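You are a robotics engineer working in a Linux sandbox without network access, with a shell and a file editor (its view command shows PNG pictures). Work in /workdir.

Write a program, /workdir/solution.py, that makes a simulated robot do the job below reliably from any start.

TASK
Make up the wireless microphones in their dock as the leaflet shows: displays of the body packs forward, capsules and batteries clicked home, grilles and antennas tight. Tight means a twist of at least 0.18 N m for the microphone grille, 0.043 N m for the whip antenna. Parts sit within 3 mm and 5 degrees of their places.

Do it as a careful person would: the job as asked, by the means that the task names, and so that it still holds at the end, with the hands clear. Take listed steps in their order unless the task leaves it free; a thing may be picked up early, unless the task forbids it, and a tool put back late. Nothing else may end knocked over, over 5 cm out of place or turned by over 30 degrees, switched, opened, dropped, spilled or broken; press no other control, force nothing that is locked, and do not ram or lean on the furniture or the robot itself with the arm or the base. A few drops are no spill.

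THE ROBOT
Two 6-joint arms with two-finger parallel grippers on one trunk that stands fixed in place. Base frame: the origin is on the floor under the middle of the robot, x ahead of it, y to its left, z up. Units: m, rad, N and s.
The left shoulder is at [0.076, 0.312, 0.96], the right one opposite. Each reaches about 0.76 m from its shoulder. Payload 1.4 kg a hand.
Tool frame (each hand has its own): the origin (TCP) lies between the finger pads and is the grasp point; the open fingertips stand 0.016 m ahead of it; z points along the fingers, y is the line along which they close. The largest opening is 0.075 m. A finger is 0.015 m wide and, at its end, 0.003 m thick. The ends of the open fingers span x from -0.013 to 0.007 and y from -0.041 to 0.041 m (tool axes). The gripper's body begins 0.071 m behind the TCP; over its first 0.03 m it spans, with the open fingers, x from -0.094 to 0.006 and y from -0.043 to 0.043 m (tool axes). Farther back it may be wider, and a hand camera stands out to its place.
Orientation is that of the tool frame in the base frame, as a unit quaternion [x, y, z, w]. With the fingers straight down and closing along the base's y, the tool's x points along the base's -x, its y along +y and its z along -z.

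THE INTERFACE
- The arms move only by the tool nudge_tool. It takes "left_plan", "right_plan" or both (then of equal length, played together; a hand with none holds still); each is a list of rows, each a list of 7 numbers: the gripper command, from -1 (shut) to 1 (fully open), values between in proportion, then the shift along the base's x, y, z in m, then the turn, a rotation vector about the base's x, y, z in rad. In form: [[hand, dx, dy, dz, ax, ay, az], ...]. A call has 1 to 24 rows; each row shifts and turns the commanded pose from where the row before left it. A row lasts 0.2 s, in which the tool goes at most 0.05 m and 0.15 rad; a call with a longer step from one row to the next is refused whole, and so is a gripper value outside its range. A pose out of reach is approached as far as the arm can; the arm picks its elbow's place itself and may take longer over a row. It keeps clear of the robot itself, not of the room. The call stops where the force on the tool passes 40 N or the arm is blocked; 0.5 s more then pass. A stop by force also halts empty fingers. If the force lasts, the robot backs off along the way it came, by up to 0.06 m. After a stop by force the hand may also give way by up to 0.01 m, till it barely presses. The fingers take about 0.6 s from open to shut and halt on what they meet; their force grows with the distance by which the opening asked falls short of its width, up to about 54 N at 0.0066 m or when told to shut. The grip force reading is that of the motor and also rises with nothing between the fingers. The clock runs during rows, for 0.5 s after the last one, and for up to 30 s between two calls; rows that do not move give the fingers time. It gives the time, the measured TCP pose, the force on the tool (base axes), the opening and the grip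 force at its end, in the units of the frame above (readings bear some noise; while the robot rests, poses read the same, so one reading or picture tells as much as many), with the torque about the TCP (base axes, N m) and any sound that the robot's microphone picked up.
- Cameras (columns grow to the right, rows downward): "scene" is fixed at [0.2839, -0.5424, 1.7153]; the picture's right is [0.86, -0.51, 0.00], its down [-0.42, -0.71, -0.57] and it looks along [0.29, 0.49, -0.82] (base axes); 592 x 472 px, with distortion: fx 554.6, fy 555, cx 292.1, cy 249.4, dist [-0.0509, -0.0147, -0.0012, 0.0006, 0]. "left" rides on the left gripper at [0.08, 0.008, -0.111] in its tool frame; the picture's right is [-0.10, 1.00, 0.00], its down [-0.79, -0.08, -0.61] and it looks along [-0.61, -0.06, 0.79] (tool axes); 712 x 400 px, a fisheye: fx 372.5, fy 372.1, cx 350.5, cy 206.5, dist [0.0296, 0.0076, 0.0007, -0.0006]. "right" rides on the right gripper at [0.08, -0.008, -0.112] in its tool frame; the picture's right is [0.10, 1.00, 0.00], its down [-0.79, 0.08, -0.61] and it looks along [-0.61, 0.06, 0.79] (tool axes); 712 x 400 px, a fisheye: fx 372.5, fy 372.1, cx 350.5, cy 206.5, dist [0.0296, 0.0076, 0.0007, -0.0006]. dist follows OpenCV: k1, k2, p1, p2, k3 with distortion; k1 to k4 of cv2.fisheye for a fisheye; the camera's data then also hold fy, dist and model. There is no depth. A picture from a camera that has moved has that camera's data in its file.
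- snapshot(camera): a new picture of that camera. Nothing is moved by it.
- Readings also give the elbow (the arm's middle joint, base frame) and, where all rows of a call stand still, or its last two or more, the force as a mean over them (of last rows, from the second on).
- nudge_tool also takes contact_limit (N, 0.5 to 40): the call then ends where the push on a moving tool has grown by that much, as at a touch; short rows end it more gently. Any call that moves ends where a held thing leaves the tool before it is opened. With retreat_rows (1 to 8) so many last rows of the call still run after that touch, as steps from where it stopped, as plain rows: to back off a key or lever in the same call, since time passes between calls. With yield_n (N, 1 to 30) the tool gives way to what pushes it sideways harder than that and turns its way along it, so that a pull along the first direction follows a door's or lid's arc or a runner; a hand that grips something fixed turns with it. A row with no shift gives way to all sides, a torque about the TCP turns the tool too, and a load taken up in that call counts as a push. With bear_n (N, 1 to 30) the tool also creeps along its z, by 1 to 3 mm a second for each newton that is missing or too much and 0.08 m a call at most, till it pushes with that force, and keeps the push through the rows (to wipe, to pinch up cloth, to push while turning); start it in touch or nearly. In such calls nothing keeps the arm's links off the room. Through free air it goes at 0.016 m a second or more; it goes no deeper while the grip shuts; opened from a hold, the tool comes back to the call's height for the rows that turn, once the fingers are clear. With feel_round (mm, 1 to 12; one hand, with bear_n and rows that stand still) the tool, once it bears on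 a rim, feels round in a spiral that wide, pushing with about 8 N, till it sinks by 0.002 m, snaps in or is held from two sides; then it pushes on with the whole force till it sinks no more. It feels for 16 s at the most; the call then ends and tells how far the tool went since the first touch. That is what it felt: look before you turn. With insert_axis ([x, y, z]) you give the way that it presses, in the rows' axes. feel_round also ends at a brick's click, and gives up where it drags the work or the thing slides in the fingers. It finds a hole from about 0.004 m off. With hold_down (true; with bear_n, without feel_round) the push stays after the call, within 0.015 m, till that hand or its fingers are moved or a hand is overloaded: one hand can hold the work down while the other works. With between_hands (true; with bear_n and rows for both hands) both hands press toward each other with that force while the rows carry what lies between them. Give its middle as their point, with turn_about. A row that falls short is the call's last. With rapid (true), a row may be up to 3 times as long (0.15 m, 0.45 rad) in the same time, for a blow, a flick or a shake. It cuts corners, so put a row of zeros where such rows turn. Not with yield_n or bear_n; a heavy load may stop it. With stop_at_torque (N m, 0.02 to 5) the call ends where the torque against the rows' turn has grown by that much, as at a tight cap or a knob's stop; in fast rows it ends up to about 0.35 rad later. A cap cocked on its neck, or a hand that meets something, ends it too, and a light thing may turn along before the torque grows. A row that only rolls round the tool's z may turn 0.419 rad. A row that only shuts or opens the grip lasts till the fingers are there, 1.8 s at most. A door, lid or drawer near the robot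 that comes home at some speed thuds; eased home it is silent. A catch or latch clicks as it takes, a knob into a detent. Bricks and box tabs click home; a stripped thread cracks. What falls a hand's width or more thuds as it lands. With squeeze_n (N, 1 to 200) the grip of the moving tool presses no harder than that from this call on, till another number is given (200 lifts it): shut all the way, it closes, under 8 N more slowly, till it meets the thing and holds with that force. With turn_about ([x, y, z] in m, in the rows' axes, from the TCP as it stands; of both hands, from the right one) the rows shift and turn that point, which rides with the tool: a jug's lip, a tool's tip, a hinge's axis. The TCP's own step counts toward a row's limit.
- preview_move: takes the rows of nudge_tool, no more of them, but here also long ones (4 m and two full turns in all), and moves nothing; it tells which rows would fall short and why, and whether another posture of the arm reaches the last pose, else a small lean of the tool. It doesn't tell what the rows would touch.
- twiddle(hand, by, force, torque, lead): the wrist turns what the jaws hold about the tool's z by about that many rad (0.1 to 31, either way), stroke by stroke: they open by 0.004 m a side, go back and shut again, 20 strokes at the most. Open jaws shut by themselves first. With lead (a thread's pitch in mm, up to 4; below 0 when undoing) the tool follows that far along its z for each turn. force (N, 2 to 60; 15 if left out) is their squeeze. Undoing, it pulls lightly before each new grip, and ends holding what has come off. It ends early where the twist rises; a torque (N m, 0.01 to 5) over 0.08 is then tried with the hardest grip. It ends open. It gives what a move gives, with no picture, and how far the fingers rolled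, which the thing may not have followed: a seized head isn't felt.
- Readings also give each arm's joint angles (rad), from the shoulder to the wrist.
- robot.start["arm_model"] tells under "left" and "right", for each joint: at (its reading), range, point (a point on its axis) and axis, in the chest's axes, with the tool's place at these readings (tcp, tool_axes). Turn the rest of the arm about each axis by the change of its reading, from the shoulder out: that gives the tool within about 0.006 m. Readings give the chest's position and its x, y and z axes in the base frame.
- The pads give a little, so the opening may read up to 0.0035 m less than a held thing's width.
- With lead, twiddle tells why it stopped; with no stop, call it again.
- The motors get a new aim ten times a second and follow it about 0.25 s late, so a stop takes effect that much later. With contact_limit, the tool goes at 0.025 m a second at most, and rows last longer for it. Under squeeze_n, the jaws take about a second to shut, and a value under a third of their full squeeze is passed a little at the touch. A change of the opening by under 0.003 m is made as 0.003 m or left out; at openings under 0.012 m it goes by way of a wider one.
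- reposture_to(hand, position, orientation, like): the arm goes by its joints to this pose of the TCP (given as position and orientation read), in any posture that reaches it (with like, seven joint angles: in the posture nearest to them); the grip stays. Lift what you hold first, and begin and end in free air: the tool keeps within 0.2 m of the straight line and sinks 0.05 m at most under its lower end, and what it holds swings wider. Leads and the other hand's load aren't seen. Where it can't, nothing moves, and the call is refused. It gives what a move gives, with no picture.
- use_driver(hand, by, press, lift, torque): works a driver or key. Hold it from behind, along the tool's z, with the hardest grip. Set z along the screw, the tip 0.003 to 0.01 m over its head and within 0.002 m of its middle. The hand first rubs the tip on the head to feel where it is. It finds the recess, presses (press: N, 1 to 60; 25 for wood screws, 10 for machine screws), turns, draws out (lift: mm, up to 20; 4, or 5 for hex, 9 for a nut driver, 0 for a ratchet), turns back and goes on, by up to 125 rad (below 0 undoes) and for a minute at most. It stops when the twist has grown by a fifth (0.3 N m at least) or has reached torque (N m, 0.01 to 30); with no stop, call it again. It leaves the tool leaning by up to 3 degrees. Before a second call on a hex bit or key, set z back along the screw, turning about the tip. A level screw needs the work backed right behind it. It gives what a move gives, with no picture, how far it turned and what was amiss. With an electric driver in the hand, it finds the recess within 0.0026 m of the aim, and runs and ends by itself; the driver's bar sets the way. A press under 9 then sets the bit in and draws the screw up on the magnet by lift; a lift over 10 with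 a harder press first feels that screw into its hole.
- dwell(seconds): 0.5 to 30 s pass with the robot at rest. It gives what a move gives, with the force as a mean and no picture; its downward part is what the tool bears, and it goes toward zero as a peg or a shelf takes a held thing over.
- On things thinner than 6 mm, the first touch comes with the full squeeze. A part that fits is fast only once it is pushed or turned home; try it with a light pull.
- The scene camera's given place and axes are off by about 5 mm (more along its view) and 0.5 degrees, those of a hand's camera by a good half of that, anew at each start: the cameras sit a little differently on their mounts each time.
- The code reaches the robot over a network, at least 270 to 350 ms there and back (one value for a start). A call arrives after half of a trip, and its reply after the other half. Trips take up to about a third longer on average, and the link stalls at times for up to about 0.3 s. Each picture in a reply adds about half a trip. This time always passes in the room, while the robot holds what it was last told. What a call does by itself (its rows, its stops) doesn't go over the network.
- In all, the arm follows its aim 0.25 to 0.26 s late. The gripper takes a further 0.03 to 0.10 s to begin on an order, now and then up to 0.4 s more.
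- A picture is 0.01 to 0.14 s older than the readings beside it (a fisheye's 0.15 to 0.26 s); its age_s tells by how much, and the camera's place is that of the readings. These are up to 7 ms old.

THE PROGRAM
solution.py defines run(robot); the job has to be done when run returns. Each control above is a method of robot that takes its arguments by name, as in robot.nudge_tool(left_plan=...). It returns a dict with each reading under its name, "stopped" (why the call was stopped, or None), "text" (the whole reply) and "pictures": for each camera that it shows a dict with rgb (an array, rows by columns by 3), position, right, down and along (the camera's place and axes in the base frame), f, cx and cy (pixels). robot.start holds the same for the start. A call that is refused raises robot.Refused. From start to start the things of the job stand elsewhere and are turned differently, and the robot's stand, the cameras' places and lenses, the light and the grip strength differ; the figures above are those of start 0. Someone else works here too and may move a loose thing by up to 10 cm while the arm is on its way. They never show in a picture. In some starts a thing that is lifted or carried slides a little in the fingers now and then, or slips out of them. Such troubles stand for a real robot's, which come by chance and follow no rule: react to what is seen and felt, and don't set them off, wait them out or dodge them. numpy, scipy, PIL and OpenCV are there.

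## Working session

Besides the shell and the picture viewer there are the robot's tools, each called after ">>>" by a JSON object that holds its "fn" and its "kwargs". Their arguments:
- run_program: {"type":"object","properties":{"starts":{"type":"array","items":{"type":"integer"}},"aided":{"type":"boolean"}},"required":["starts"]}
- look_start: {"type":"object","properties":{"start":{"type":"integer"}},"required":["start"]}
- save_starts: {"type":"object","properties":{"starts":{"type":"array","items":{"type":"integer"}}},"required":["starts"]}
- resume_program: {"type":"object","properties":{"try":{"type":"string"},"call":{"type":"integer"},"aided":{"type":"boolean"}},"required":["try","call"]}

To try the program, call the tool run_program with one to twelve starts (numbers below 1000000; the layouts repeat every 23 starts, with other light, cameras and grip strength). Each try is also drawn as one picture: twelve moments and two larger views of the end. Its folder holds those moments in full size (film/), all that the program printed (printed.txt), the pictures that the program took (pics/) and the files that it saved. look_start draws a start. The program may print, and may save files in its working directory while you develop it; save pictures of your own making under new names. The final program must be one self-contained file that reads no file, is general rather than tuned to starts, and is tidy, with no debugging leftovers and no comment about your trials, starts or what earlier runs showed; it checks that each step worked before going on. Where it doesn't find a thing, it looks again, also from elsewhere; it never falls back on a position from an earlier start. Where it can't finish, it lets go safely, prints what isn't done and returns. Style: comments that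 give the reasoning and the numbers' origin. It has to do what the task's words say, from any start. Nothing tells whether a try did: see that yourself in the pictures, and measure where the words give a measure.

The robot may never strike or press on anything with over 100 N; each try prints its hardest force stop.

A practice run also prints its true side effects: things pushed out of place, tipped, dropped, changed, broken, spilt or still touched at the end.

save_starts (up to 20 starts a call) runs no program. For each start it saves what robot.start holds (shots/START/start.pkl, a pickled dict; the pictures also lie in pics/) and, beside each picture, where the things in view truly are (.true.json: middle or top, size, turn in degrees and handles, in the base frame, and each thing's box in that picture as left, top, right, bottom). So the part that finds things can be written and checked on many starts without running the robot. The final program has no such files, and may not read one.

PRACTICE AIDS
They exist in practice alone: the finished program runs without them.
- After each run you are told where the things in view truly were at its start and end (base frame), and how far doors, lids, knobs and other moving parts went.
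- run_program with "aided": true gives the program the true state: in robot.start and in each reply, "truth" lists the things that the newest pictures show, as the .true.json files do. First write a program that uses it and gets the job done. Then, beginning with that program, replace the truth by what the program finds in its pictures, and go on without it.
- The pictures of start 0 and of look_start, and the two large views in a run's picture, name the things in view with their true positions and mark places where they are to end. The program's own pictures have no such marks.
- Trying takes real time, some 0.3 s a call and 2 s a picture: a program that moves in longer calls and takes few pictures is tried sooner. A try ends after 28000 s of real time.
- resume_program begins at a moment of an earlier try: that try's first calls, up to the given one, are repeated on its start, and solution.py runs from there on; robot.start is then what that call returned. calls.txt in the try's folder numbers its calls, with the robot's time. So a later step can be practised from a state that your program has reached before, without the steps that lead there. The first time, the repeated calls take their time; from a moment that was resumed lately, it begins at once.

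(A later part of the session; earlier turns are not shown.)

```bash
cd /workdir; sed -n 95,328p src/d_arm.py
```

```text
        self.lean, self.lag = np.zeros(6), Lag(side)
        self.grip, self.load, self.q, self.partner, self.heard = 1.0, None, None, None, ''
        self.take(robot.start)
        self.home, self.goal, self.command = HOME * MIRROR[side], self.q, self.q
        self.aim, self.aim_unsure = self.read, False
        self.reserve = 0.0  # room that the robot has been found to want round itself beyond the usual
        self.lens = robot.start['pictures'][side]
        self.mount = inverse(self.read) @ camera_pose(self.lens)
        self.camera = Frame(estimate, self, self.mount, spread_of(2.5, 0.35))

    def take(self, reply):
        """Note the readings of a reply."""
        side = self.side
        angles, mirror = reply[side + '_joint angles'], 1 if side == 'left' else -1
        self.angles = np.array([-mirror * angles[0], angles[1], angles[3], angles[4],
                                mirror * (angles[5] - np.pi / 2), -mirror * angles[6]])
        self.time, self.width = reply['time'], reply[side + '_width']
        self.force = np.array(reply[side + '_contact_force'])
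        self.torque = np.array(reply[side + '_wrist_torque'])
        self.set_read(pose(Rotation.from_quat(reply[side + '_orientation']).as_matrix(), reply[side + '_position']))

    def set_read(self, read):
        """Joint angles from both kinds of reading: the pose alone fixes a stretched elbow poorly."""
        J = jacobian(self.side, self.angles)
        weight = np.array([1 / 0.1] * 3 + [1 / 0.5] * 3) ** 2
        miss = gap(read, tool_at(self.side, self.angles))
        q = self.angles + np.linalg.solve(J.T @ (J * weight[:, None]) + np.eye(6) / 2.0 ** 2, J.T @ (weight * miss))
        if self.q is not None:
            self.estimate.fade(self.play, np.exp(-np.linalg.norm(q - self.q) / 0.4), PLAY)
        self.read, self.q = read, q

    def bend(self, q):
        x = self.estimate.x
        return x[self.offset] + x[self.backlash] * self.lean + x[self.sag] * levers(self.side, q)

    def ends(self):
        x = self.estimate.x
        return self.base.T @ shift(-BASE[self.side]), small_move(x[self.tip] + x[self.play])

    def tool(self, q):
        """The true tool pose at these joint readings."""
        return self.frames(q)[-1]

    def joints(self, T):
        """The joint readings at which the tool truly has this pose."""
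        base, tip = self.ends()
        q = joints_for(self.side, inverse(base) @ T @ inverse(tip))
        stretched = q[..., 2] < ELBOW_BEND
        q = q - self.bend(q)
        q[..., 2] -= stretched
        return q

    @property
    def T(self):
        return self.tool(self.q)

    @property
    def parked(self):
        return np.abs(self.goal - self.home).max() < 0.1

    def rates(self):
        T = self.T
        J = adjoint(np.eye(3), T[:3, 3]) @ jacobian(self.side, self.q)
        A = self.base.rates()
        A[:, self.offset], A[:, self.backlash], A[:, self.sag] = J, J * self.lean, J * levers(self.side, self.q)
        A[:, self.tip] = A[:, self.play] = adjoint(T[:3, :3], T[:3, 3])
        return A

    def row_to(self, command):
        """Rows that bring the robot's aim to these joint angles."""
        self.command = np.clip(command, JOINT_LOW + 0.004, JOINT_HIGH - 0.004)
        target = tool_at(self.side, self.command)
        step, self.aim = gap(target, self.aim), target
        parts = int(max(np.linalg.norm(step[:3]) / 0.049, np.linalg.norm(step[3:]) / 0.149)) + 1
        return [[self.grip, *(step / parts)]] * parts

    def jacobian_at(self, point, q=None):
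        """How a point that rides with the tool shifts for each joint."""
        q = self.q if q is None else q
        J = jacobian(self.side, q)
        return J[:3] + np.cross(J[3:].T, point - self.tool(q)[:3, 3]).T

    def rows(self, path, speed=1.0, push=None):
        """Rows that lead the joints along a path, each commanded ahead by its friction lag.

        `push` is (force, point) or one such for each waypoint: the joints are commanded so far beyond
        the path that their springs add up to just that force there, without a sideways share.
        """
        if joint_room(np.asarray(path)).min() < -0.02:
            raise Trouble('a pose is out of reach of the %s arm' % self.side)
        rows, at, turned_at = [], self.q, self.q.copy()
        threshold = np.array([1.0, 2.0, 3.0, 3.0, 2.0, 3.0]) * MM
        pushes = push if isinstance(push, list) else [push] * len(path)
        for q, push in zip(path, pushes):
            step = gap(tool_at(self.side, q), tool_at(self.side, at))
            count = max(np.linalg.norm(step[:3]) / 0.04, np.linalg.norm(step[3:]) / 0.12, np.abs(q - at).max() / 0.12)
            for k in np.linspace(0, 1, int(count / speed) + 2)[1:]:
                now = at + k * (q - at)
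                flip = (np.abs(now - turned_at) > threshold) & (np.sign(now - turned_at) != self.lean)
                self.lean = np.where(flip, np.sign(now - turned_at), self.lean)
                turned_at = np.where((now - turned_at) * self.lean > 0, now, turned_at)
                spring = 0 if push is None else push[0] @ self.jacobian_at(push[1], now) / STIFFNESS
                rows += self.row_to(now + self.lag.at(now, self.lean) + spring)
            at = q
        self.goal = at
        return rows

    def lose_aim(self):
        """The robot has changed its aim by itself. Take it to be what would hold the arm where it is."""
        self.goal, self.command = self.q, self.q + self.lag.at(self.q, self.lean)
        self.aim, self.aim_unsure = tool_at(self.side, self.command), True
        self.lag.estimate.reset(self.lag.drift, spread_of(2, 0.3))

    def take_back(self, rows):
        """These last rows are not going to be played."""
        for row in reversed(rows):
            self.aim = moved(self.aim, -np.array(row[1:]))
        self.goal, self.command = self.q, joints_for(self.side, self.aim)

    def play_rows(self, rows, **options):
        """The robot cuts short a row that would take it too near itself, and the rows after it then go astray.
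        So longer moves are previewed, and any shortfall ends a move."""
        for first in range(0, len(rows), 24):
            name, last = self.side + '_plan', first + 24
            try:
                warning = self.robot.preview_move(**{name: rows[first:last]})['text'] if len(rows) > 3 else ''
                if '(row 1:' in warning and first == 0:
                    last = 3  # it is too near already, and has to get away
                elif 'short by' in warning:
                    self.take_back(rows[first:])
                    self.reserve += 5 * MM
                    raise Trouble('the %s arm would come too near the robot itself' % self.side)
                reply = self.robot.nudge_tool(**{name: rows[first:last]}, **options)
            except self.robot.Refused as refusal:
                self.take_back(rows[first:])
                raise Trouble('the %s arm refused a move: %s' % (self.side, refusal)) from refusal
            self.take(reply)
            self.partner.take(reply)
            self.heard += reply.get('heard') or ''
            if reply['stopped'] or 'short by' in warning + reply['text']:
                self.lose_aim()
                self.reserve += 5 * MM * (not reply['stopped'])
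                raise Trouble('the %s arm was stopped: %s' % (self.side, reply['stopped'] or 'it fell short'))

    def follow(self, path, speed=1.0, push=None, free=True, rest=0):
        """Go along a path of joint readings. After a move in free air, learn from where it ended."""
        start = self.q
        self.play_rows(self.rows(path, speed, push) + [[self.grip] + [0.0] * 6] * rest)
        if not free:
            return
        surprise = gap(self.aim, tool_at(self.side, self.q + self.lag.at(self.q, self.lean)))
        if self.aim_unsure:
            self.lose_aim()
            self.aim_unsure = False
        elif np.linalg.norm(surprise[:3]) > (0.028 if self.load else 0.018) or np.linalg.norm(surprise[3:]) > 0.07:
            # Friction, and a load's unknown weight, explain a third of that at most: the arm has met something.
            print('   [%d] surprise' % self.robot.n, surprise * 1e3, 'q', self.q * 100, 'F', self.force)  # DEV
            self.goal, self.aim_unsure = self.q, True
            raise Trouble('the %s arm did not get where it was sent' % self.side)
        else:
            drift = self.lag.learn(self.q, self.lean, self.command - self.q, np.linalg.norm(self.q - start))
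            self.aim = moved(self.aim, -drift)
            self.command = self.command - np.linalg.pinv(jacobian(self.side, self.command), 0.005) @ drift

    def give_at(self, point):
        """How a point of the tool shifts for each newton on it, as a matrix."""
        J = self.jacobian_at(point)
        return J / STIFFNESS @ J.T

    def allow_for_strain(self):
        """Under a light push, the links bend by a millimetre or two more than the motors read."""
        self.estimate.loosen(self.play, spread_of(1.0, 0.3))

    def trim(self, change):
        """Move only some joints. The others' commands stay, so friction holds them just where they are."""
        lean, self.lean = self.lean, np.where(change != 0, np.sign(change), self.lean)
        slack = self.lag.at(self.q, self.lean) - self.lag.at(self.q, lean)
        half = self.row_to(self.command + slack)
        self.play_rows(half + self.row_to(self.command + change))
        self.goal = self.q

    def line(self, T, start=None):
        """Joint readings along a straight line of the tool to a true pose."""
        start = self.tool(self.goal) if start is None else start
        step = gap(T, start)
        count = int(max(np.linalg.norm(step[:3]) / 0.012, np.linalg.norm(step[3:]) / 0.06)) + 1
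        return self.joints(np.array([moved(start, step * k / count) for k in range(1, count + 1)]))

    def go(self, T, speed=0.4, within=None, point=(0, 0, 0)):
        """Go straight to a true pose; then correct till a point of the tool is `within` that of its place."""
        self.follow(self.line(T), speed)
        for _ in range(4 if within else 0):
            miss = place(T, point) - place(self.T, point)
            if max(np.hypot(*miss[:2]), abs(miss[2])) < within and np.abs(gap(T, self.T)[3:]).max() < DEG:
                break
            self.follow([self.joints(T)])

    def open_to(self, width):
        self.grip = float(np.clip(2 * width / WIDEST - 1, -1, 1))
        self.play_rows([[self.grip] + [0.0] * 6])

    def shut(self, squeeze):
        self.grip = -1.0
        self.play_rows([[self.grip] + [0.0] * 6] * 3, squeeze_n=squeeze)

    def frames(self, q, as_read=False):
        """Shoulder, elbow, pitch joint, wrist and tool as they truly lie, or as the robot itself takes them to."""
        if as_read:
            return arm_frames(self.side, q)
        base, tip = self.ends()
        *links, tool = (base @ f for f in arm_frames(self.side, q + self.bend(q)))
        return *links, tool @ tip

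    def bodies(self, T=None, width=None):
        """The hand's shapes with their poses, as it is now or for another tool pose and opening."""
        T, width = self.T if T is None else T, self.width if width is None else width
        return [(PALM, T)] + [(shape, T @ shift(0, sign * width / 2, 0)) for shape, sign in zip(FINGERS, (-1, 1))]

    def balls(self, frames=None):
        """Centres and radii of balls that enclose the camera, its strut, the gripper's motor, the wrist's and the links.

        Their sizes are fitted to the places at which previews say that the arms would meet.
        """
        shoulder, elbow, pitch, wrist, tool = frames or self.frames(self.q)
        camera = self.mount[:3, 3]
        groups = [(tool, 0.022, [camera - 0.009 * self.mount[:3, 2]]),
                  (tool, 0.012, [(x, camera[1], -0.112) for x in (0.02, 0.04, 0.06)]),
                  (tool, 0.034, [(-0.044, 0, z) for z in (-0.115, -0.15)]),
                  (wrist, 0.036, [(x, 0, 0) for x in (0, -0.036, -0.073)]),
                  (pitch, 0.036, [(0, 0, 0.037)]), (pitch, 0.052, [(0, 0, 0)]),
                  (elbow, 0.058, [(-0.035 * (1 - k), 0, k * FOREARM) for k in np.arange(6) / 6]),
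                  (shoulder, 0.068, [(0, 0, k * UPPER_ARM) for k in np.arange(4) / 4])]
        return (np.concatenate([place(frame, centres) for frame, _, centres in groups], -2),
                np.array([radius for _, radius, centres in groups for _ in centres]))
```

```bash
cd /workdir; cat > dev/t72.py <<'E'
# firm grille strokes: readings and true relative turn
import re,glob,sys,numpy as np
for f in sorted(sum((glob.glob(f'runs/{r}*/dbg.txt') for r in sys.argv[1:]),[])):
    rows=[];out=[]
    for l in list(open(f))+['== ']:
        m=re.match(r'   stroke sq (\d+) .*twist (\S+) end (\S+) give.*miss \[(.*?)\] grille\(\S+ \S+ (\d+) y(\S+) .*handle\(\S+ \S+ \d+ y(\S+) ',l)
        if m: rows.append((int(m[1]),float(m[2]),float(m[3]),int(m[5]),int(m[6])-int(m[7]),np.hypot(*map(float,m[4].split()[:2]))))
        elif l.startswith('== ') and rows:
            fr=np.clip(np.mean([r[1:3] for r in rows if r[0]<99][-2:]),.04,.1)
            s=['%d,%d:%d%s'%(100*(b[1]-fr),100*(b[2]-fr),(a[4]-b[4]+90)%360-90,'!'*int(b[5]>9)) for a,b in zip(rows,rows[1:]) if b[0]>99]
            early=max([max(b[1:3])-fr for b in [r for r in rows if r[0]>99][:-3]] or [0])
            out.append('(%d) '%(100*early)+' '.join(s[-3:])); rows=[]
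    print(f[14:17],' | '.join(out[:2]))
E
python3 dev/t72.py 056 057 058
```

```text
147 (6) 8,0:101 20,38:61 31,41:4 | (11) 17,0:52 37,37:6 26,21:0
157 (11) 11,40:51 25,48:0 33,32:3
159 (7) 4,-3:102 13,49:19 26,46:1 | (7) 9,6:100 32,32:23 55,16:2
161 (25) 23,30:0 24,27:2 27,28:0 | (12) 39,19:35 5,28:2! 53,7:0!
162 (9) 5,5:96 4,52:96 96,80:10 | (0) 2,7:100
163 (8) 5,10:100 13,41:26 47,29:1 | (9) 5,4:100 5,46:96 37,61:7
164 (6) 6,2:94 2,39:93 68,59:10 | (1) 5,10:63 35,37:3 40,63:0
165 (19) 23,66:6 2,70:1 7,70:1
166 (9) 3,3:101 35,34:35 21,36:1 | (4) 4,4:90 44,12:58 28,32:4
167 (4) 7,4:99 8,50:95 32,54:2 | (7) 6,-3:96 34,33:42 62,5:8
168 (10) 8,-1:101 43,55:39 40,-10:13 | (12) 80,7:26 79,7:1 74,35:1
169 (19) 7,20:101 32,-3:67 69,52:5! | (2) 38,11:39 38,-10:1 70,-28:12
170 (5) 10,6:100 7,61:92 57,60:0 | (9) 7,12:92 4,29:93 35,38:13
171 (12) 15,42:61 49,9:4 51,7:0 | (9) 7,14:80 44,33:33 10,31:2
172 (18) 30,14:12 13,31:3 22,35:1 | (10) 2,35:85 34,3:9 18,46:11
173 (4) 3,0:97 34,24:65 58,67:4! | (10) 4,5:95 5,2:96 34,64:73
174 (45) 3,52:92 2,65:93 36,87:62!
175 (0) -2,3:105 0,4:103 0,12:94 | (0) 65,44:6 80,39:0
176 
177 (3) -1,0:95 49,0:55 81,47:5 | (8) 5,9:79 5,48:74 82,35:11
178 (9) 10,17:77 40,39:1 31,48:3
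179 (7) 46,10:42 63,22:4 61,26:1 | (4) 5,1:99 42,25:49 27,43:3
180 (10) 11,35:20 22,49:1 27,48:2 | (11) 1,28:91 -4,24:24 59,48:16
181 (10) 38,23:18 19,40:2 15,38:0
182 (0) 6,27:92 52,18:9 61,25:6
```

```bash
cd /workdir; export OPENBLAS_NUM_THREADS=1 PYTHONPATH=$PYTHONPATH:dev; python3 - <<'E'
from ed import edit
edit('src/g_skills.py',
("    GRILLE: Fit(36, 6, 3, 30, 0.5, (0.3, 0.3)),","    GRILLE: Fit(36, 11, 3, 30, 0.5, (0.3, 0.3)),"),
("        self.clicked, self.presses, self.turned = False, 0, 0.0\n","        self.start_over()\n"),
("""    @property
    def part(self):
""","""    def start_over(self):
        self.clicked, self.presses, self.turned, self.tight = False, 0, 0.0, 0

    @property
    def part(self):
"""))
edit('src/i_job.py',
("            seat.clicked, seat.presses, seat.turned = False, 0, 0.0\n","            seat.start_over()\n"),
("""        tight, start = 0, seat.turned
        while tight < 3 and seat.turned < start + 2.5 * TURN:
            newtons = 7 if seat.turned < 1.25 * THREAD else 9
            force = newtons * (along - 1.15 * UP) if along.any() else None
            tight += np.sum(strokes.stroke(firm, force=force) - friction > wanted) * (seat.turned > THREAD)
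""","""        start = seat.turned
        while seat.tight < 3 and seat.turned < start + 2.5 * TURN:
            newtons = 7 if seat.turned < 1.25 * THREAD else 9
            force = newtons * (along - 1.15 * UP) if along.any() else None
            try:
                seat.tight += np.sum(strokes.stroke(firm, force=force) - friction > wanted) * (seat.turned > THREAD)
            except Trouble:
                # Only a part that won't turn any more rolls out of so hard a grip.
                seat.tight += strokes.arm.width < strokes.width - 5 * MM and seat.turned > THREAD
                raise
"""),
("        if tight < 3:\n","        if seat.tight < 3:\n"))
E
python3 - <<'E'
from offline import *
_,log=read_log('runs/058_start173')
print([(n,r['right_width']) for n,name,kw,r,l in log if r.get('stopped')])
E
awk '/== CH3 battery/{p=1} p{print} /look 596/{if(p)exit}' runs/058_start181/dbg.txt | grep -v "register\|align\|weight" | grep -v "^   look.*s  *$" | cut -c1-160 | head -n 40; echo; awk '/== CH3 battery/{p=1} p{print} /battery is gone/{if(p)exit}' runs/058_start173/dbg.txt | grep -v "register\|align\|weight" | grep -v "^   look.*s  *$" | cut -c1-160 | head -n 20
```

```text
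[(870, 0.0), (916, 0.0), (961, 0.0), (1010, 0.0), (1056, 0.0), (1105, 0.0), (1154, 0.0), (1200, 0.0)]
== CH3 battery  t=4294
  legs [('right', -135, 16, 0.9, 1.8), ('right', 90, 5, 1.7, 2.0)]
   look 563 [2420] right 0.8s poor:grille 61/0.55 
   look 564 [2424] right 0.8s poor:grille 51/0.36 
   creep 0.0 to go 18.2 [-0.3  0.4  0.1  1.8  4.4  4.3] batter(466 -399 765 y170 t90)
   creep 0.0 to go 9.8 [-1.3 -2.1 -0.1 -4.1  8.3 -5.1] batter(464 -402 757 y169 t90)
   creep 0.0 to go 1.6 [-2.  -2.   0.   0.7  6.  -2.8] batter(464 -401 748 y170 t90)
   creep 0.0 to go -3.0 [-2.5 -1.3  0.1  1.4  8.3 -2.4] batter(463 -401 744 y170 t90)
   [2438] heard: thud
   look 567 [2441] right 1.2s poor:battery 119/0.21 
   look 568 [2444] right 2.9s  -battery
CH3 battery: the battery is gone from its place
== CH3 battery  t=4370
   look 575 [2469] left 1.2s poor:handle 11/0.32 
   look 585 [2509] left 1.6s poor:handle 27/0.57 
  drag battery 5 0.08 [0.8 0.8 0.8 0.8 0.9 1.1 2.1]
  drag right tilt 53 roll 101 [21.5  1.1 77.1] [-69.3  40.    0. ] batter(736 -277 749 y47 t90)
   look 587 [2518] right 4.3s poor:grille 117/0.46 
   look 588 [2523] right 6.4s poor:grille 166/0.45 
   draw 0 [-0.  -0.  -1.2] [ 0.7 10.4  0. ] [10.7  0.  -2.8] [ -6.6   3.3 -16.6]
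   draw 3 [ 0.1  0.9 -1.2] [ 0.5 -1.7  0. ] [ 0.1 -1.4  0.7] [7.2 2.4 4.9]
   draw 13 [ 0.1  0.8 -1.2] [-0.4 -1.7 -0. ] [-0.6 -0.8  0.2] [ 2.4 -4.2 -0.3]
   draw 21 [ 0.1  0.6 -1.2] [-0.6 -0.7 -0. ] [ 8.1 -0.5 -1. ] [ 1.5 -1.   3.9]
   draw 29 [ 0.   0.6 -1.2] [-1.7  0.1 -0. ] [ 6.4 -0.2 -1.7] [ 3.9 -7.   4.2]
   draw 36 [-0.1  0.6 -1.2] [-1.7 -0.2 -0. ] [ 1.4 -0.1  1. ] [ 3.4 -4.9  0.4]
   draw 42 [-0.3  0.6 -1.2] [-3.   0.8 -0. ] [10.6 -0.3 -2.2] [ 5.2 -9.9 -1.5]
   draw 47 [-0.5  0.6 -1.2] [-2.1 -0.7 -0. ] [ 5.1 -1.1  0.2] [ 5.9 -6.8 -1.3]
   draw 54 [-0.7  0.6 -1.2] [-3.4 -0.3 -0. ] [ 3.4 -0.1 -0.7] [ 6.3 -8.9  0.4]
   draw 59 [-1.   0.6 -1.2] [-2.5 -0.4 -0. ] [ 4.2 -0.6  0.7] [ 6.4 -9.2  0.6]
   draw 65 [-1.3  0.5 -1.2] [-2.4  0.4 -0. ] [10.  -0.6 -1.3] [ 2.7 -6.4 -0.1]
   draw 71 [-1.5  0.6 -1.2] [-2.6  1.  -0. ] [ 6.1 -0.5 -1.6] [ 2.1 -7.4 -5.2]
   draw 76 [-1.7  0.7 -1.2] [-3.6  1.3 -0. ] [ 4.8 -0.6 -0.2] [  0.3 -12.4  -5.8]
   draw 80 [-2.   0.8 -1.2] [-2.7  0.6 -0. ] [ 2.4 -2.9  0.9] [  3.8 -11.3  -8.7]
   draw 85 [-2.3  0.8 -1.2] [-3.1  0.1 -0. ] [ 7.6  0.6 -0.2] [ -1.6 -14.   -5.2]
   draw 91 [-2.5  0.8 -1.2] [-3.3 -1.1 -0. ] [ 3.3 -0.8  1. ] [ -1.  -13.4   1.4]
   thought [ 659.3 -225.3  749.2]
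   look 589 [2555] right 3.3s  ~battery
   now [ 679.8 -234.6  749.9] batter(677 -234 749 y56 t90)
  legs [('right', 50, 19, 1.0, 1.8), ('right', 90, 5, 1.7, 2.0)]
   look 590 [2559] right 1.3s poor:blue ring 9/0.53, grille 77/0.43 

== CH3 battery  t=4111
  legs [('right', 80, 2, 1.0, 2.9)]
   creep 0.0 to go 20.9 [-0.1  0.4  0.1 -4.1 -3.2 -4. ] batter(278 -342 770 y110 t89)
   creep 0.0 to go 13.9 [-0.6 -0.2  0.1 -0.5 -3.9 -5.6] batter(278 -342 763 y110 t89)
   creep 0.0 to go 5.7 [-1.1 -0.9  0.  -0.5 -1.6 -6.8] batter(277 -343 755 y109 t89)
   creep 0.0 to go -0.9 [-1.  -0.3  0.2  2.5 -5.  -2.6] batter(278 -342 749 y110 t89)
   [2334] heard: thud
   look 450 [2337] right 3.6s  -battery
CH3 battery: the battery is gone from its place
```

```bash
cd /workdir && df -h . | tail -1 && du -sh runs && ls runs | head -50 && wc -l src/*.py && cat dev/build.sh && cat dev/full.py
```

```text
/dev/vda        252G   11G   71G  14% /
8.8G	runs
002_start1
004_start0
005_start15
006_start15
007_start0
007_start17
008_start17
009_start17
010_start17
011_start17
012_start17
017_start17
018_start17
019_start17
020_start17
021_start17
028_start17
029_start17
030_start17
031_start17
032_start17
033_start17
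034_start17
035_start17
037_start17
038_start17
039_start23
039_start24
039_start25
039_start26
039_start27
039_start28
039_start29
039_start30
039_start31
039_start32
039_start33
039_start34
041_start50
041_start52
041_start58
041_start59
041_start60
041_start61
041_start62
041_start64
041_start65
041_start66
041_start67
041_start68
   164 src/a_geometry.py
   227 src/b_shapes.py
   331 src/c_vision.py
   211 src/c_vision2.py
   328 src/d_arm.py
   420 src/e_sight.py
   195 src/e_world.py
   201 src/f_plan.py
   469 src/g_skills.py
   293 src/h_fitting.py
   237 src/h_making_way.py
   229 src/i_job.py
  3305 total
#!/bin/sh
cd /workdir; cat src/[a-y]_*.py dev/dbg.py "$@" > solution.py; python3 -m py_compile solution.py
def run(robot):
    job = Job(Spy(robot)); job.work()
    builtins.print('t=%.0f calls=%d looks=%d undone=%s' % (job.world.robot.t, job.world.robot.n, LOOKS[0], [s.name for s in job.seats if not s.done]))
```

```bash
cd /workdir && cat src/e_sight.py
```

```text
# ----------------------------------------------------------------------------
# What lies where, as seen
# ----------------------------------------------------------------------------
# The robot's shelf, column, mast and turntables, measured in the scene pictures.
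TRUNK = Shape('trunk', [brick((-80, 160), (-470, 470), (850, 900), HAND_COLOUR), tube(90, 0, 860, HAND_COLOUR),
                        tube(35, 900, 1500, HAND_COLOUR, at=(-20, 0))]
              + [tube(40, 900, 1000, HAND_COLOUR, at=base[:2] / MM) for base in BASE.values()])
# The leaflet is an A3 card that leans back by 28 degrees over a flat foot; its face looks along -y.
PAPER = (200, 197, 188)
LEAFLET = Shape('leaflet', [Solid([(x, y + back, z) for x in (-210, 210) for y, z in ((0, 0), (140, 263)) for back in (0, 2)],
                                  PAPER, tapered=True), brick((-210, 210), (0, 193), (0, 1), PAPER)], mottled=True)
LARGE = [LEAFLET, DOCK, HOLDER]
STOCK = LARGE + [RED_RING, BLUE_RING, BLACK_PACK, BEIGE_PACK] + 2 * [HANDLE, CAPSULE, GRILLE, ANTENNA, BATTERY]

RESTING = spread_of((1.0, 1.0, 0.05), (0.05, 0.05, 1.0))  # on the table: free only to slide and turn
REACH, CELL = 0.8, 0.01
CELLS = np.stack(np.meshgrid(np.arange(0, 1.2, CELL), np.arange(-1, 1, CELL), TABLE_Z), -1)[:, :, 0]


def reach_to(points):
    """How far points are, in plan, from the nearer arm's turntable."""
    return np.hypot(points[..., 0] - BASE['left'][0], np.abs(points[..., 1]) - BASE['left'][1])


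def telling(view, thing):
    """Whether a picture can tell how a thing lies. It can't at a grazing angle, nor of a pack that is seen edge-on."""
    sight = unit(view.eye - thing.middle)
    return angle_between(sight, UP) < 68 * DEG and (thing.shape not in PACKS or abs(sight @ thing.T[:3, 1]) > 0.2)


class Thing(Frame):
    def __init__(self, estimate, shape):
        super().__init__(estimate, None, np.eye(4), RESTING, shape)
        self.name, self.seat = shape.name, None
        self.freedom, self.pivot = RESTING, None
        self.grain = np.inf  # of the last picture in which its colours were matched; inf while its pose is in doubt
        self.fell = False
        self.slide = None  # the spread by which it may slide in a hand or a seat

    def rest_on(self, parent, local, freedom, pivot=None):
        """Set the pose, with the spread by which the thing can move there."""
        self.freedom, self.pivot = freedom, pivot
        self.put(parent, local, freedom, pivot)

    def move_to(self, T):
        self.origin = self.origin @ inverse(self.T) @ T

    def shake(self, share):
        """Allow for a move by this share of its freedom. However often they are shaken, a seat keeps its part about
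        its axis, and the pads keep flat sides square to them."""
        keep = np.sqrt(max(1 - share ** 2, 0))
        if self.seat and self.parent:
            self.estimate.fade(self.slot, np.array([keep, keep, 1, keep, keep, keep]), 0)
        elif isinstance(self.parent, Arm) and self.shape not in ROUND:
            self.estimate.fade(self.slot, np.array([1, keep, 1, keep, 1, keep]), 0)
        self.loosen(share * self.freedom, self.pivot)

    def jolt(self, share):
        """A push on a part may have shifted all that it sits on."""
        self.shake(share)
        if isinstance(self.parent, Thing):
            self.parent.jolt(share)

    def rides_on(self, frame):
        return self.parent is frame or (isinstance(self.parent, Thing) and self.parent.rides_on(frame))

    @property
    def loose(self):
        return self.parent is None or self.parent.shape is HOLDER

    @property
    def root(self):
        """The loose thing that carries this one."""
        return self if self.loose or not isinstance(self.parent, Thing) else self.parent.root

    @property
    def middle(self):
        return place(self.T, self.shape.centre)


class Sight:
    def __init__(self, robot):
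        self.robot, self.estimate, self.rng = robot, Estimate(), np.random.default_rng(0)
        self.arms = [Arm(robot, side, self.estimate) for side in BASE]
        self.arms[0].partner, self.arms[1].partner = self.arms[::-1]
        self.fingers = {arm: [Frame(self.estimate, arm, np.eye(4), spread_of(0.2, 0.1), f) for f in FINGERS]
                        for arm in self.arms}
        self.scene = Frame(self.estimate, None, camera_pose(robot.start['pictures']['scene']), spread_of(6, 0.5))
        self.things, self.lost = [], [Thing(self.estimate, shape) for shape in STOCK]
        # Cells of the table that were seen with nothing on them: ever, and in the present search.
        self.bare, self.searched = np.zeros((2,) + CELLS.shape[:2], bool)

    def all(self, shape):
        return [thing for thing in self.things if thing.shape is shape]

    def forget(self, thing):
        if thing in self.things:
            self.things.remove(thing)
            self.lost.append(thing)
        self.searched[:] = False

    def in_view(self, view, thing):
        corners = thing.shape.centre + thing.shape.size / 2 * np.array([[0, 0, 0], *np.eye(3), *-np.eye(3)])
        return view.shows(view.project(place(thing.T, corners))).any()

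    def look(self, arm=None):
        """Take a picture with an arm's camera, else the scene camera, and bring all that is known up to date.

        Gives (edge length, share found) for each thing in view.
        """
        name, camera = (arm.side, arm.camera) if arm else ('scene', self.scene)
        picture = self.robot.snapshot(camera=name)['pictures'][name]
        if arm:
            arm.set_read(camera_pose(picture) @ inverse(arm.mount))  # the same reading with more digits
            for frame, sign in zip(self.fingers[arm], (-1, 1)):
                frame.put(arm, shift(0, sign * arm.width / 2, 0), spread_of((0.2, 0.6, 0.2), 0.1))
        view = self.view = View(picture, camera.T)
        canvas, things = Canvas(view), [thing for thing in self.things if self.in_view(view, thing)]
        for thing in things:
            thing.shake(0.12)
        seen = self.align(canvas, camera, things)
        if seen is None:
            return {}
        self.chart(canvas)
        for thing in {t.root for t in things if t.root.loose}:
            length, share = np.array([seen[t] for t in things if t.root is thing]).T
            if length @ (0.4 - share) > 3:
                thing.grain = np.inf
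        # Edges only polish a pose. Colours tell where a thing has gone, or which way round it lies, so they
        # are asked again when its edges fit poorly or it shows far larger than before, if the view can tell.
        doubted = [t for t in things if t.loose and seen[t][0] > 5 and telling(view, t)
                   and (seen[t][1] < 0.6 or max(view.grain(t.middle), 0.008 * t.shape.radius) < 0.85 * t.grain)]
        if (doubted or self.lost) and self.bare.sum() > 100:
            seen.update(self.fit(view, camera, self.find(canvas, camera, doubted, seen)))
        return {thing: seen[thing] for thing in self.things if thing in seen}

    def align(self, canvas, camera, things):
        """Fit the estimate to a picture; gives None if that can't be used.

        Where most edges are missed, the hand may be farther from its readings than was allowed for. That is tried too.
        """
        estimate, arm, trials = self.estimate, camera.parent, []
        x, cov = estimate.x, estimate.cov
        for doubt in (0, 1, 2) if arm else (0,):
            estimate.x, estimate.cov = x.copy(), cov.copy()
            canvas.view.T = camera.T
            if doubt:
                estimate.loosen(arm.play, doubt * spread_of(2.5, 0.8))
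            usable = self.register(canvas, camera, things)
            seen = self.fit(canvas.view, camera, things + self.fingers.get(arm, [])) if usable else None
            length, share = np.array([(20, 0.7 * usable)] + [seen[t] for t in things if usable and not t.rides_on(arm or camera)]).T
            trials.append((np.average(share, weights=length) - 0.08 * bool(doubt), seen, estimate.x, estimate.cov))
            if trials[-1][0] > 0.6:
                break
        _, seen, estimate.x, estimate.cov = max(trials, key=lambda trial: trial[0])
        if len(trials) > 1: print('   align', np.array([t[0] for t in trials]) * 100, estimate.x[arm.play] * 1e3)  # DEV
        canvas.view.T = camera.T
        return seen

    def pin(self, view, camera, thing, pixel, noise):
        """Take it that a thing's middle is seen at this pixel."""
        view.T = camera.T
        H = view.rates(thing.middle[None])[0] @ (thing.rates() - camera.rates())
        self.estimate.observe(H, H @ self.estimate.x + pixel - view.project(thing.middle), [noise] * 2)
        view.T = camera.T

    def register(self, canvas, camera, things):
        """Where the picture may be off by more than edges can bridge, first bring the things onto their colours.

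        Such errors are mostly the camera's, so they shift all things together in a few ways. These are searched.
        Gives whether the picture can be used: one that shows only scraps of what is known would fit anywhere.
        """
        view, seeing = canvas.view, camera.rates()
        things = [t for t in things if not t.rides_on(camera.parent or camera) and view.shows(view.project(t.middle))]
        if not things:
            return True
        values, vectors = np.linalg.eigh(self.estimate.cov)
        twists = [(t.rates() - seeing) @ vectors * np.sqrt(np.maximum(values, 0)) for t in things]
        middles = np.array([t.middle for t in things])
        ways, sizes, modes = np.linalg.svd(np.vstack(view.rates(middles) @ twists), full_matrices=False)
        doubt = np.median(np.linalg.norm((ways * sizes).reshape(len(things), -1), axis=1))  # pixels
        if doubt < 7:
            return True
        self.hide_robot(canvas, camera)
        dabs = [[a[0] for a in canvas.dabs(t.shape, t.T[None], 60)[:3]] + [swatches(t.shape)[3][:60]] for t in things]
        points, area, distance, tints = map(np.concatenate, zip(*dabs))
        pixels, owner = view.project(points), np.repeat(np.arange(len(things)), 60)
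        shifts = view.rates(points) @ (twists @ modes[:6].T)[owner]
        area *= render(view.eye, unit(points - view.eye), [(t.shape, t.T) for t in things])[2] == owner
        # Small things pin a picture as well as large ones do.
        area /= np.sqrt(np.bincount(owner, area) + 50)[owner]
        mottled = np.array([t.shape.mottled for t in things])[owner]

        def rate(tries):
            at, in_picture = canvas.under(pixels + np.einsum('ndk,...k->...nd', shifts, tries))
            shown = area * in_picture * (distance < canvas.depth[at])
            return shown * canvas.gain(at, misfit(canvas.tints[at], tints), mottled), shown

        tries, best = self.rng.normal(size=(1500, shifts.shape[2])), None
        for step in (0.5, 0.3, 0.15, 0.08, 0.04):
            order = np.argsort(0.5 * np.sum(tries ** 2, 1) - in_batches(lambda some: rate(some)[0].sum(1), 100, tries))
            best = tries[order[0]]
            tries = np.vstack([best, np.repeat(tries[order[:20]], 25, 0) + step * self.rng.normal(size=(500, len(best)))])
        gains, shown = rate(best)
        matched = np.bincount(owner, gains) > 0.3 * np.bincount(owner, area) + 0.1
        print('   register %.0f of %.0f, %d of %d, doubt %.0f' % (gains.sum(), shown.sum(), matched.sum(), len(things), doubt))  # DEV
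        if gains.sum() < max(0.4 * shown.sum(), 1.6 * doubt):
            return doubt < 14
        pixels = view.project(middles) + (ways[:, :6] * sizes[:6] @ best).reshape(-1, 2)
        for k in np.nonzero(matched)[0]:
            self.pin(view, camera, things[k], pixels[k], 3 + 0.1 * things[k].shape.radius / view.grain(middles[k]))
        return True

    def screens(self, view, frames):
        """All the other bodies that may hide these frames."""
        screens = [(t.shape, t.T) for t in self.things if t not in frames and self.in_view(view, t)] + [(TRUNK, np.eye(4))]
        for arm in self.arms:
            screens += arm.bodies()[:1] if self.fingers[arm][0] in frames else arm.bodies()
        return screens

    def fit(self, view, camera, frames):
        """Fit the estimate to the picture's edges.

        A thing that fits poorly may have been nudged or caught on a wrong edge, so it gets a second try with
        more play. Whatever still isn't where it should be is left out, and the rest fitted again.
        """
        estimate, seen, retried = self.estimate, {}, False
        start, screens = estimate.x.copy(), self.screens(view, frames)
        while frames:
            cov, length, agreed = fit_edges(view, camera, frames, screens)
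            seen.update(zip(frames, zip(length, agreed)))
            poor = [f for f in frames if isinstance(f, Thing) and seen[f][0] > 15 and seen[f][1] < 0.6]
            wrong = [f for f in frames if seen[f][0] > 0 and seen[f][1] < 0.45]
            if not wrong and (retried or not poor):
                estimate.cov = cov
                break
            estimate.x = start.copy()
            if poor and not retried:
                for thing in poor:
                    thing.shake(2.5)
            else:
                screens += [(f.shape, f.T) for f in wrong]
                frames = [f for f in frames if f not in wrong]
            retried = True
        view.T = camera.T
        return seen

    def chart(self, canvas):
        """Note the cells of the table that show its colour."""
        at, in_picture = canvas.under(canvas.view.project(CELLS))
        green = (in_picture & (canvas.table[at] < 4)).astype(np.uint8)
        self.searched |= cv2.morphologyEx(green, cv2.MORPH_OPEN, np.ones((3, 3))) > 0
        self.bare |= self.searched

    def hide_robot(self, canvas, camera):
        if canvas.depth.min() > 0:
            for arm in self.arms:
                own = arm.camera is camera
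                hand = [canvas.covered(*body)[0] for body in arm.bodies()]
                links = [canvas.within(centre, radius + 0.01) for centre, radius in zip(*arm.balls())]
                canvas.blank(np.concatenate(hand + links[11 * own:]), 8)
            canvas.blank(canvas.covered(TRUNK, np.eye(4))[0], 6)

    def guesses(self, canvas, thing, outline):
        """Likely poses of a thing, as (odds, pose, parent). One that isn't lost is sought only round its place."""
        shape, near = thing.shape, np.inf if thing in self.lost else thing.shape.radius

        def allowed(xy):
            reached = reach_to(xy) < REACH + 0.5 * (shape is LEAFLET)
            return reached & inside(outline, xy, -0.05) & (np.linalg.norm(xy - thing.middle[:2], axis=1) < near)

        # Antennas come in their holder, and only batteries come on any of their faces.
        rests = RESTS.get(shape, [UPRIGHT]) + FALLS.get(shape, []) * (thing.fell or shape is BATTERY)
        guesses = [(1.0 if rest is rests[0] else 0.8, T, None) for rest in rests if thing.fell or shape is not ANTENNA
                   for T in canvas.search(shape, rest, allowed, self.rng)]
        for holder in self.all(HOLDER) if shape is ANTENNA else []:
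            holes = holder.T @ ANTENNA_HOLES
            guesses += [(1.5, T, holder) for T in holes[allowed(holes[:, :2, 3])]]
        return guesses

    def offers(self, canvas, thing, guesses):
        """The guesses that the colours bear out, with their evidence."""
        shape, offers = thing.shape, []
        ratings = canvas.rate(shape, np.reshape([T for _, T, _ in guesses], (-1, 4, 4)))
        for (odds, T, parent), rating in zip(guesses, map(Rating._make, zip(*ratings))):
            # Much of the tall leaflet stands against the floor, where nothing can be told.
            if (rating.shown > (0.25 if shape is LEAFLET else 0.5) and rating.match > (0.45 if shape.mottled else 0.6)
                    and rating.evidence > max(0.2 * rating.size, 10)):
                offers.append((odds * rating.evidence, odds, T, parent))
        return sorted(offers, key=lambda offer: -offer[0])

    def polish(self, canvas, thing, offers):
        """Of these offers, turned and slid, the one whose edges and colours agree best: (pose, parent) or None.

        The pose that the thing has had so far competes too, and has to be clearly beaten.
        """
        shape, screens, trials = thing.shape, self.screens(canvas.view, [thing]), []

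        def attempt(odds, T, parent):
            play = spread_of(0.4, 0.7) if parent else RESTING * 4 + np.array([1, 1, 0, 0, 0, 0]) * 0.02 * shape.radius
            T, _, agreed = fit_alone(canvas.view, shape, T, play, screens)
            trials.append((odds * agreed * canvas.rate(shape, T[None]).evidence[0], odds, T, parent, agreed))

        for _, odds, T, parent in offers:
            middle = place(T, shape.centre)
            upright = shape in ROUND and T[2, 2] ** 2 > 0.9
            for angle in [0] if upright else [0, np.pi] + [k * np.pi + a for k in (0, 1) for a in (-0.4, 0.4)] * (shape not in ROUND):
                attempt(odds, shift(middle) @ rot_z(angle) @ shift(-middle) @ T, parent)
        if thing in self.things:
            attempt(1.1 * offers[0][1], thing.T, thing.parent)
        # Long edges agree however far a thing is slid along them.
        _, odds, T, parent, _ = max(trials, key=lambda trial: trial[0])
        if shape in (DOCK, HOLDER, HANDLE):
            for step in (-0.3, -0.17, -0.08, 0.08, 0.17, 0.3):
                attempt(odds, shift(step * shape.radius * unit(T[:3, shape.size.argmax()] * [1, 1, 0])) @ T, parent)
        # The leaflet can't be a piece of something larger, so its edges may make up for unclear surroundings.
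        return next(((T, parent) for _, _, T, parent, agreed in sorted(trials, key=lambda trial: -trial[0])
                     if agreed > 0.55 and canvas.stands_free(shape, T) > 0.7 - max(agreed - 0.8, 0) * (shape is LEAFLET)), None)

    def retrace(self, arm, thing, length, share):
        """Seek, in the last picture, a thing that has slid in its seat or in the hand by more than edges can bridge.

        Its present pose, with that `share` of so much edge found, has to be clearly beaten. Gives the share afterwards.
        """
        def possible(poses):
            return (shape.distance(place(inverse(poses) @ parent.T, [PAD]))[..., 0] < 8 * MM) | (parent not in self.arms)

        def merit(T, length, agreed):
            # Both measures add up to 1.5 for a true pose and 0.8 by chance. A short outline may match anywhere, and turns are rare.
            return np.sqrt(length) * (agreed + canvas.outlined(shape, T, T[None])[0] - 0.8) - 4 * np.linalg.norm(gap(T, thing.T)[3:])

        view, shape, parent = self.view, thing.shape, thing.parent
        slides = thing.slide * self.rng.standard_t(4, (2500, 6))
        if parent in self.arms:
            slides[:, :3] -= self.rng.triangular(-0.015, 0.01, 0.045, (2500, 1)) * parent.T[2, :3] * [1, 0, 1]  # mostly it sinks
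        about = shift(place(thing.local, shape.centre) if thing.pivot is None else thing.pivot)
        poses = parent.T @ about @ np.array([small_move(d) for d in slides]) @ inverse(about) @ thing.local
        canvas, screens, found = Canvas(view), self.screens(view, [thing]), None
        for body in screens:
            at, depth = canvas.covered(*body)
            canvas.depth.flat[at] = depth
        evidence = np.where(possible(poses), canvas.outlined(shape, thing.T, poses), -np.inf)
        pixels, to_beat = view.project(place(poses, shape.skin[::10])), max(merit(thing.T, length, share), 0) + 2
        for _ in range(10):
            best = evidence.argmax()
            T, length, agreed = fit_alone(view, shape, poses[best], spread_of(1.0, 2.5), screens)
            if agreed > 0.5 and possible(T) and (rating := merit(T, length, agreed)) > to_beat:
                found, to_beat = T, rating
            evidence[np.abs(pixels - pixels[best]).max((1, 2)) < 6] = -np.inf
        if found is None:
            return share
        slide = gap(inverse(parent.T) @ found, thing.origin) * (thing.slide > 0)
        print('   retrace', thing.name, '%.2f -> %.1f' % (share, to_beat), gap(inverse(parent.T) @ found, thing.local) * 1e3)  # DEV
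        thing.rest_on(parent, moved(thing.origin, slide), thing.freedom, thing.pivot)
        thing.loosen(0.3 * thing.slide, thing.pivot)
        return self.fit(view, arm.camera, [t for t in self.things if self.in_view(view, t)] + self.fingers[arm]).get(thing, (0, 0))[1]

    def find(self, canvas, camera, doubted, seen):
        """Look for lost and doubted things. Gives those that got a new pose.

        The thing with most evidence goes first and takes its pixels from the others.
        """
        view, outline, found = canvas.view, CELLS[self.bare][:, :2], []
        self.hide_robot(canvas, camera)
        canvas.keep_to(outline)
        for thing in self.things:
            if thing not in doubted:
                canvas.paint(thing.shape, thing.T)
        for thing in list(doubted):
            rating = canvas.rate(thing.shape, thing.T[None])
            if rating.shown > 0.5 and (rating.bare > 0.5 or (rating.shown > 0.85 and seen[thing][1] < 0.4)):
                doubted.remove(thing)
                self.forget(thing)
            # A part of a long thing would fit as well farther along it.
            elif rating.shown < (0.85 if thing.shape is DOCK or (thing.shape in LARGE and seen[thing][1] > 0.6) else 0.5):
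                doubted.remove(thing)
                canvas.paint(thing.shape, thing.T)
                if rating.bare > 0.12 and rating.size > 1000:
                    print('   bare', thing.name, rating)  # DEV
                    thing.grain = np.inf
        for large in (True, False):
            sought = {t: self.guesses(canvas, t, outline) for t in doubted + self.lost if (t.shape in LARGE) == large}
            while sought := {t: guesses for t, guesses in sought.items() if guesses}:
                offers = {t: self.offers(canvas, t, guesses) for t, guesses in sought.items()}
                thing = max(offers, key=lambda t: offers[t][0][0] if offers[t] else 0)
                if not offers[thing]:
                    break
                best = [offer for offer in offers[thing][:3] if offer[0] > 0.7 * offers[thing][0][0]]
                result = self.polish(canvas, thing, best)
                if result is None:
                    sought[thing] = [guess for guess in sought[thing] if not any(guess[1] is offer[2] for offer in best)]
                    continue
                if not (thing in doubted and seen[thing][1] > 0.6
                        and same_pose(thing.shape, result[0], thing.T, MM + 2 * view.grain(thing.middle))):
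                    self.settle(view, camera, thing, *result)
                    found.append(thing)
                whole = thing.shape not in LARGE or canvas.rate(thing.shape, thing.T[None]).shown > 0.85
                thing.grain = view.grain(thing.middle) if whole and telling(view, thing) else np.inf
                canvas.paint(thing.shape, thing.T)
                del sought[thing]
        # Of two things that seem to stand in one place, the smaller is a piece of the larger or its shadow.
        for small, large in product([t for t in self.things if t.parent is None], repeat=2):
            if small.shape.radius < large.shape.radius:
                if large.shape.distance(place(inverse(large.T) @ small.T, small.shape.skin)).min() < -5 * MM:
                    print('   overlap', small.name, large.name)  # DEV
                    self.forget(small)
        return [thing for thing in found if thing in self.things]

    def settle(self, view, camera, thing, T, parent):
        if thing in self.lost:
            self.lost.remove(thing)
            self.things.append(thing)
        if parent:
            thing.rest_on(parent, inverse(parent.T) @ T, spread_of(0.4, 0.7), np.zeros(3))
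        else:
            thing.rest_on(None, T, RESTING)
            thing.loosen(spread_of((200, 200, 0), (0, 0, 3)))
            self.pin(view, camera, thing, view.project(thing.middle), 1.5)
```

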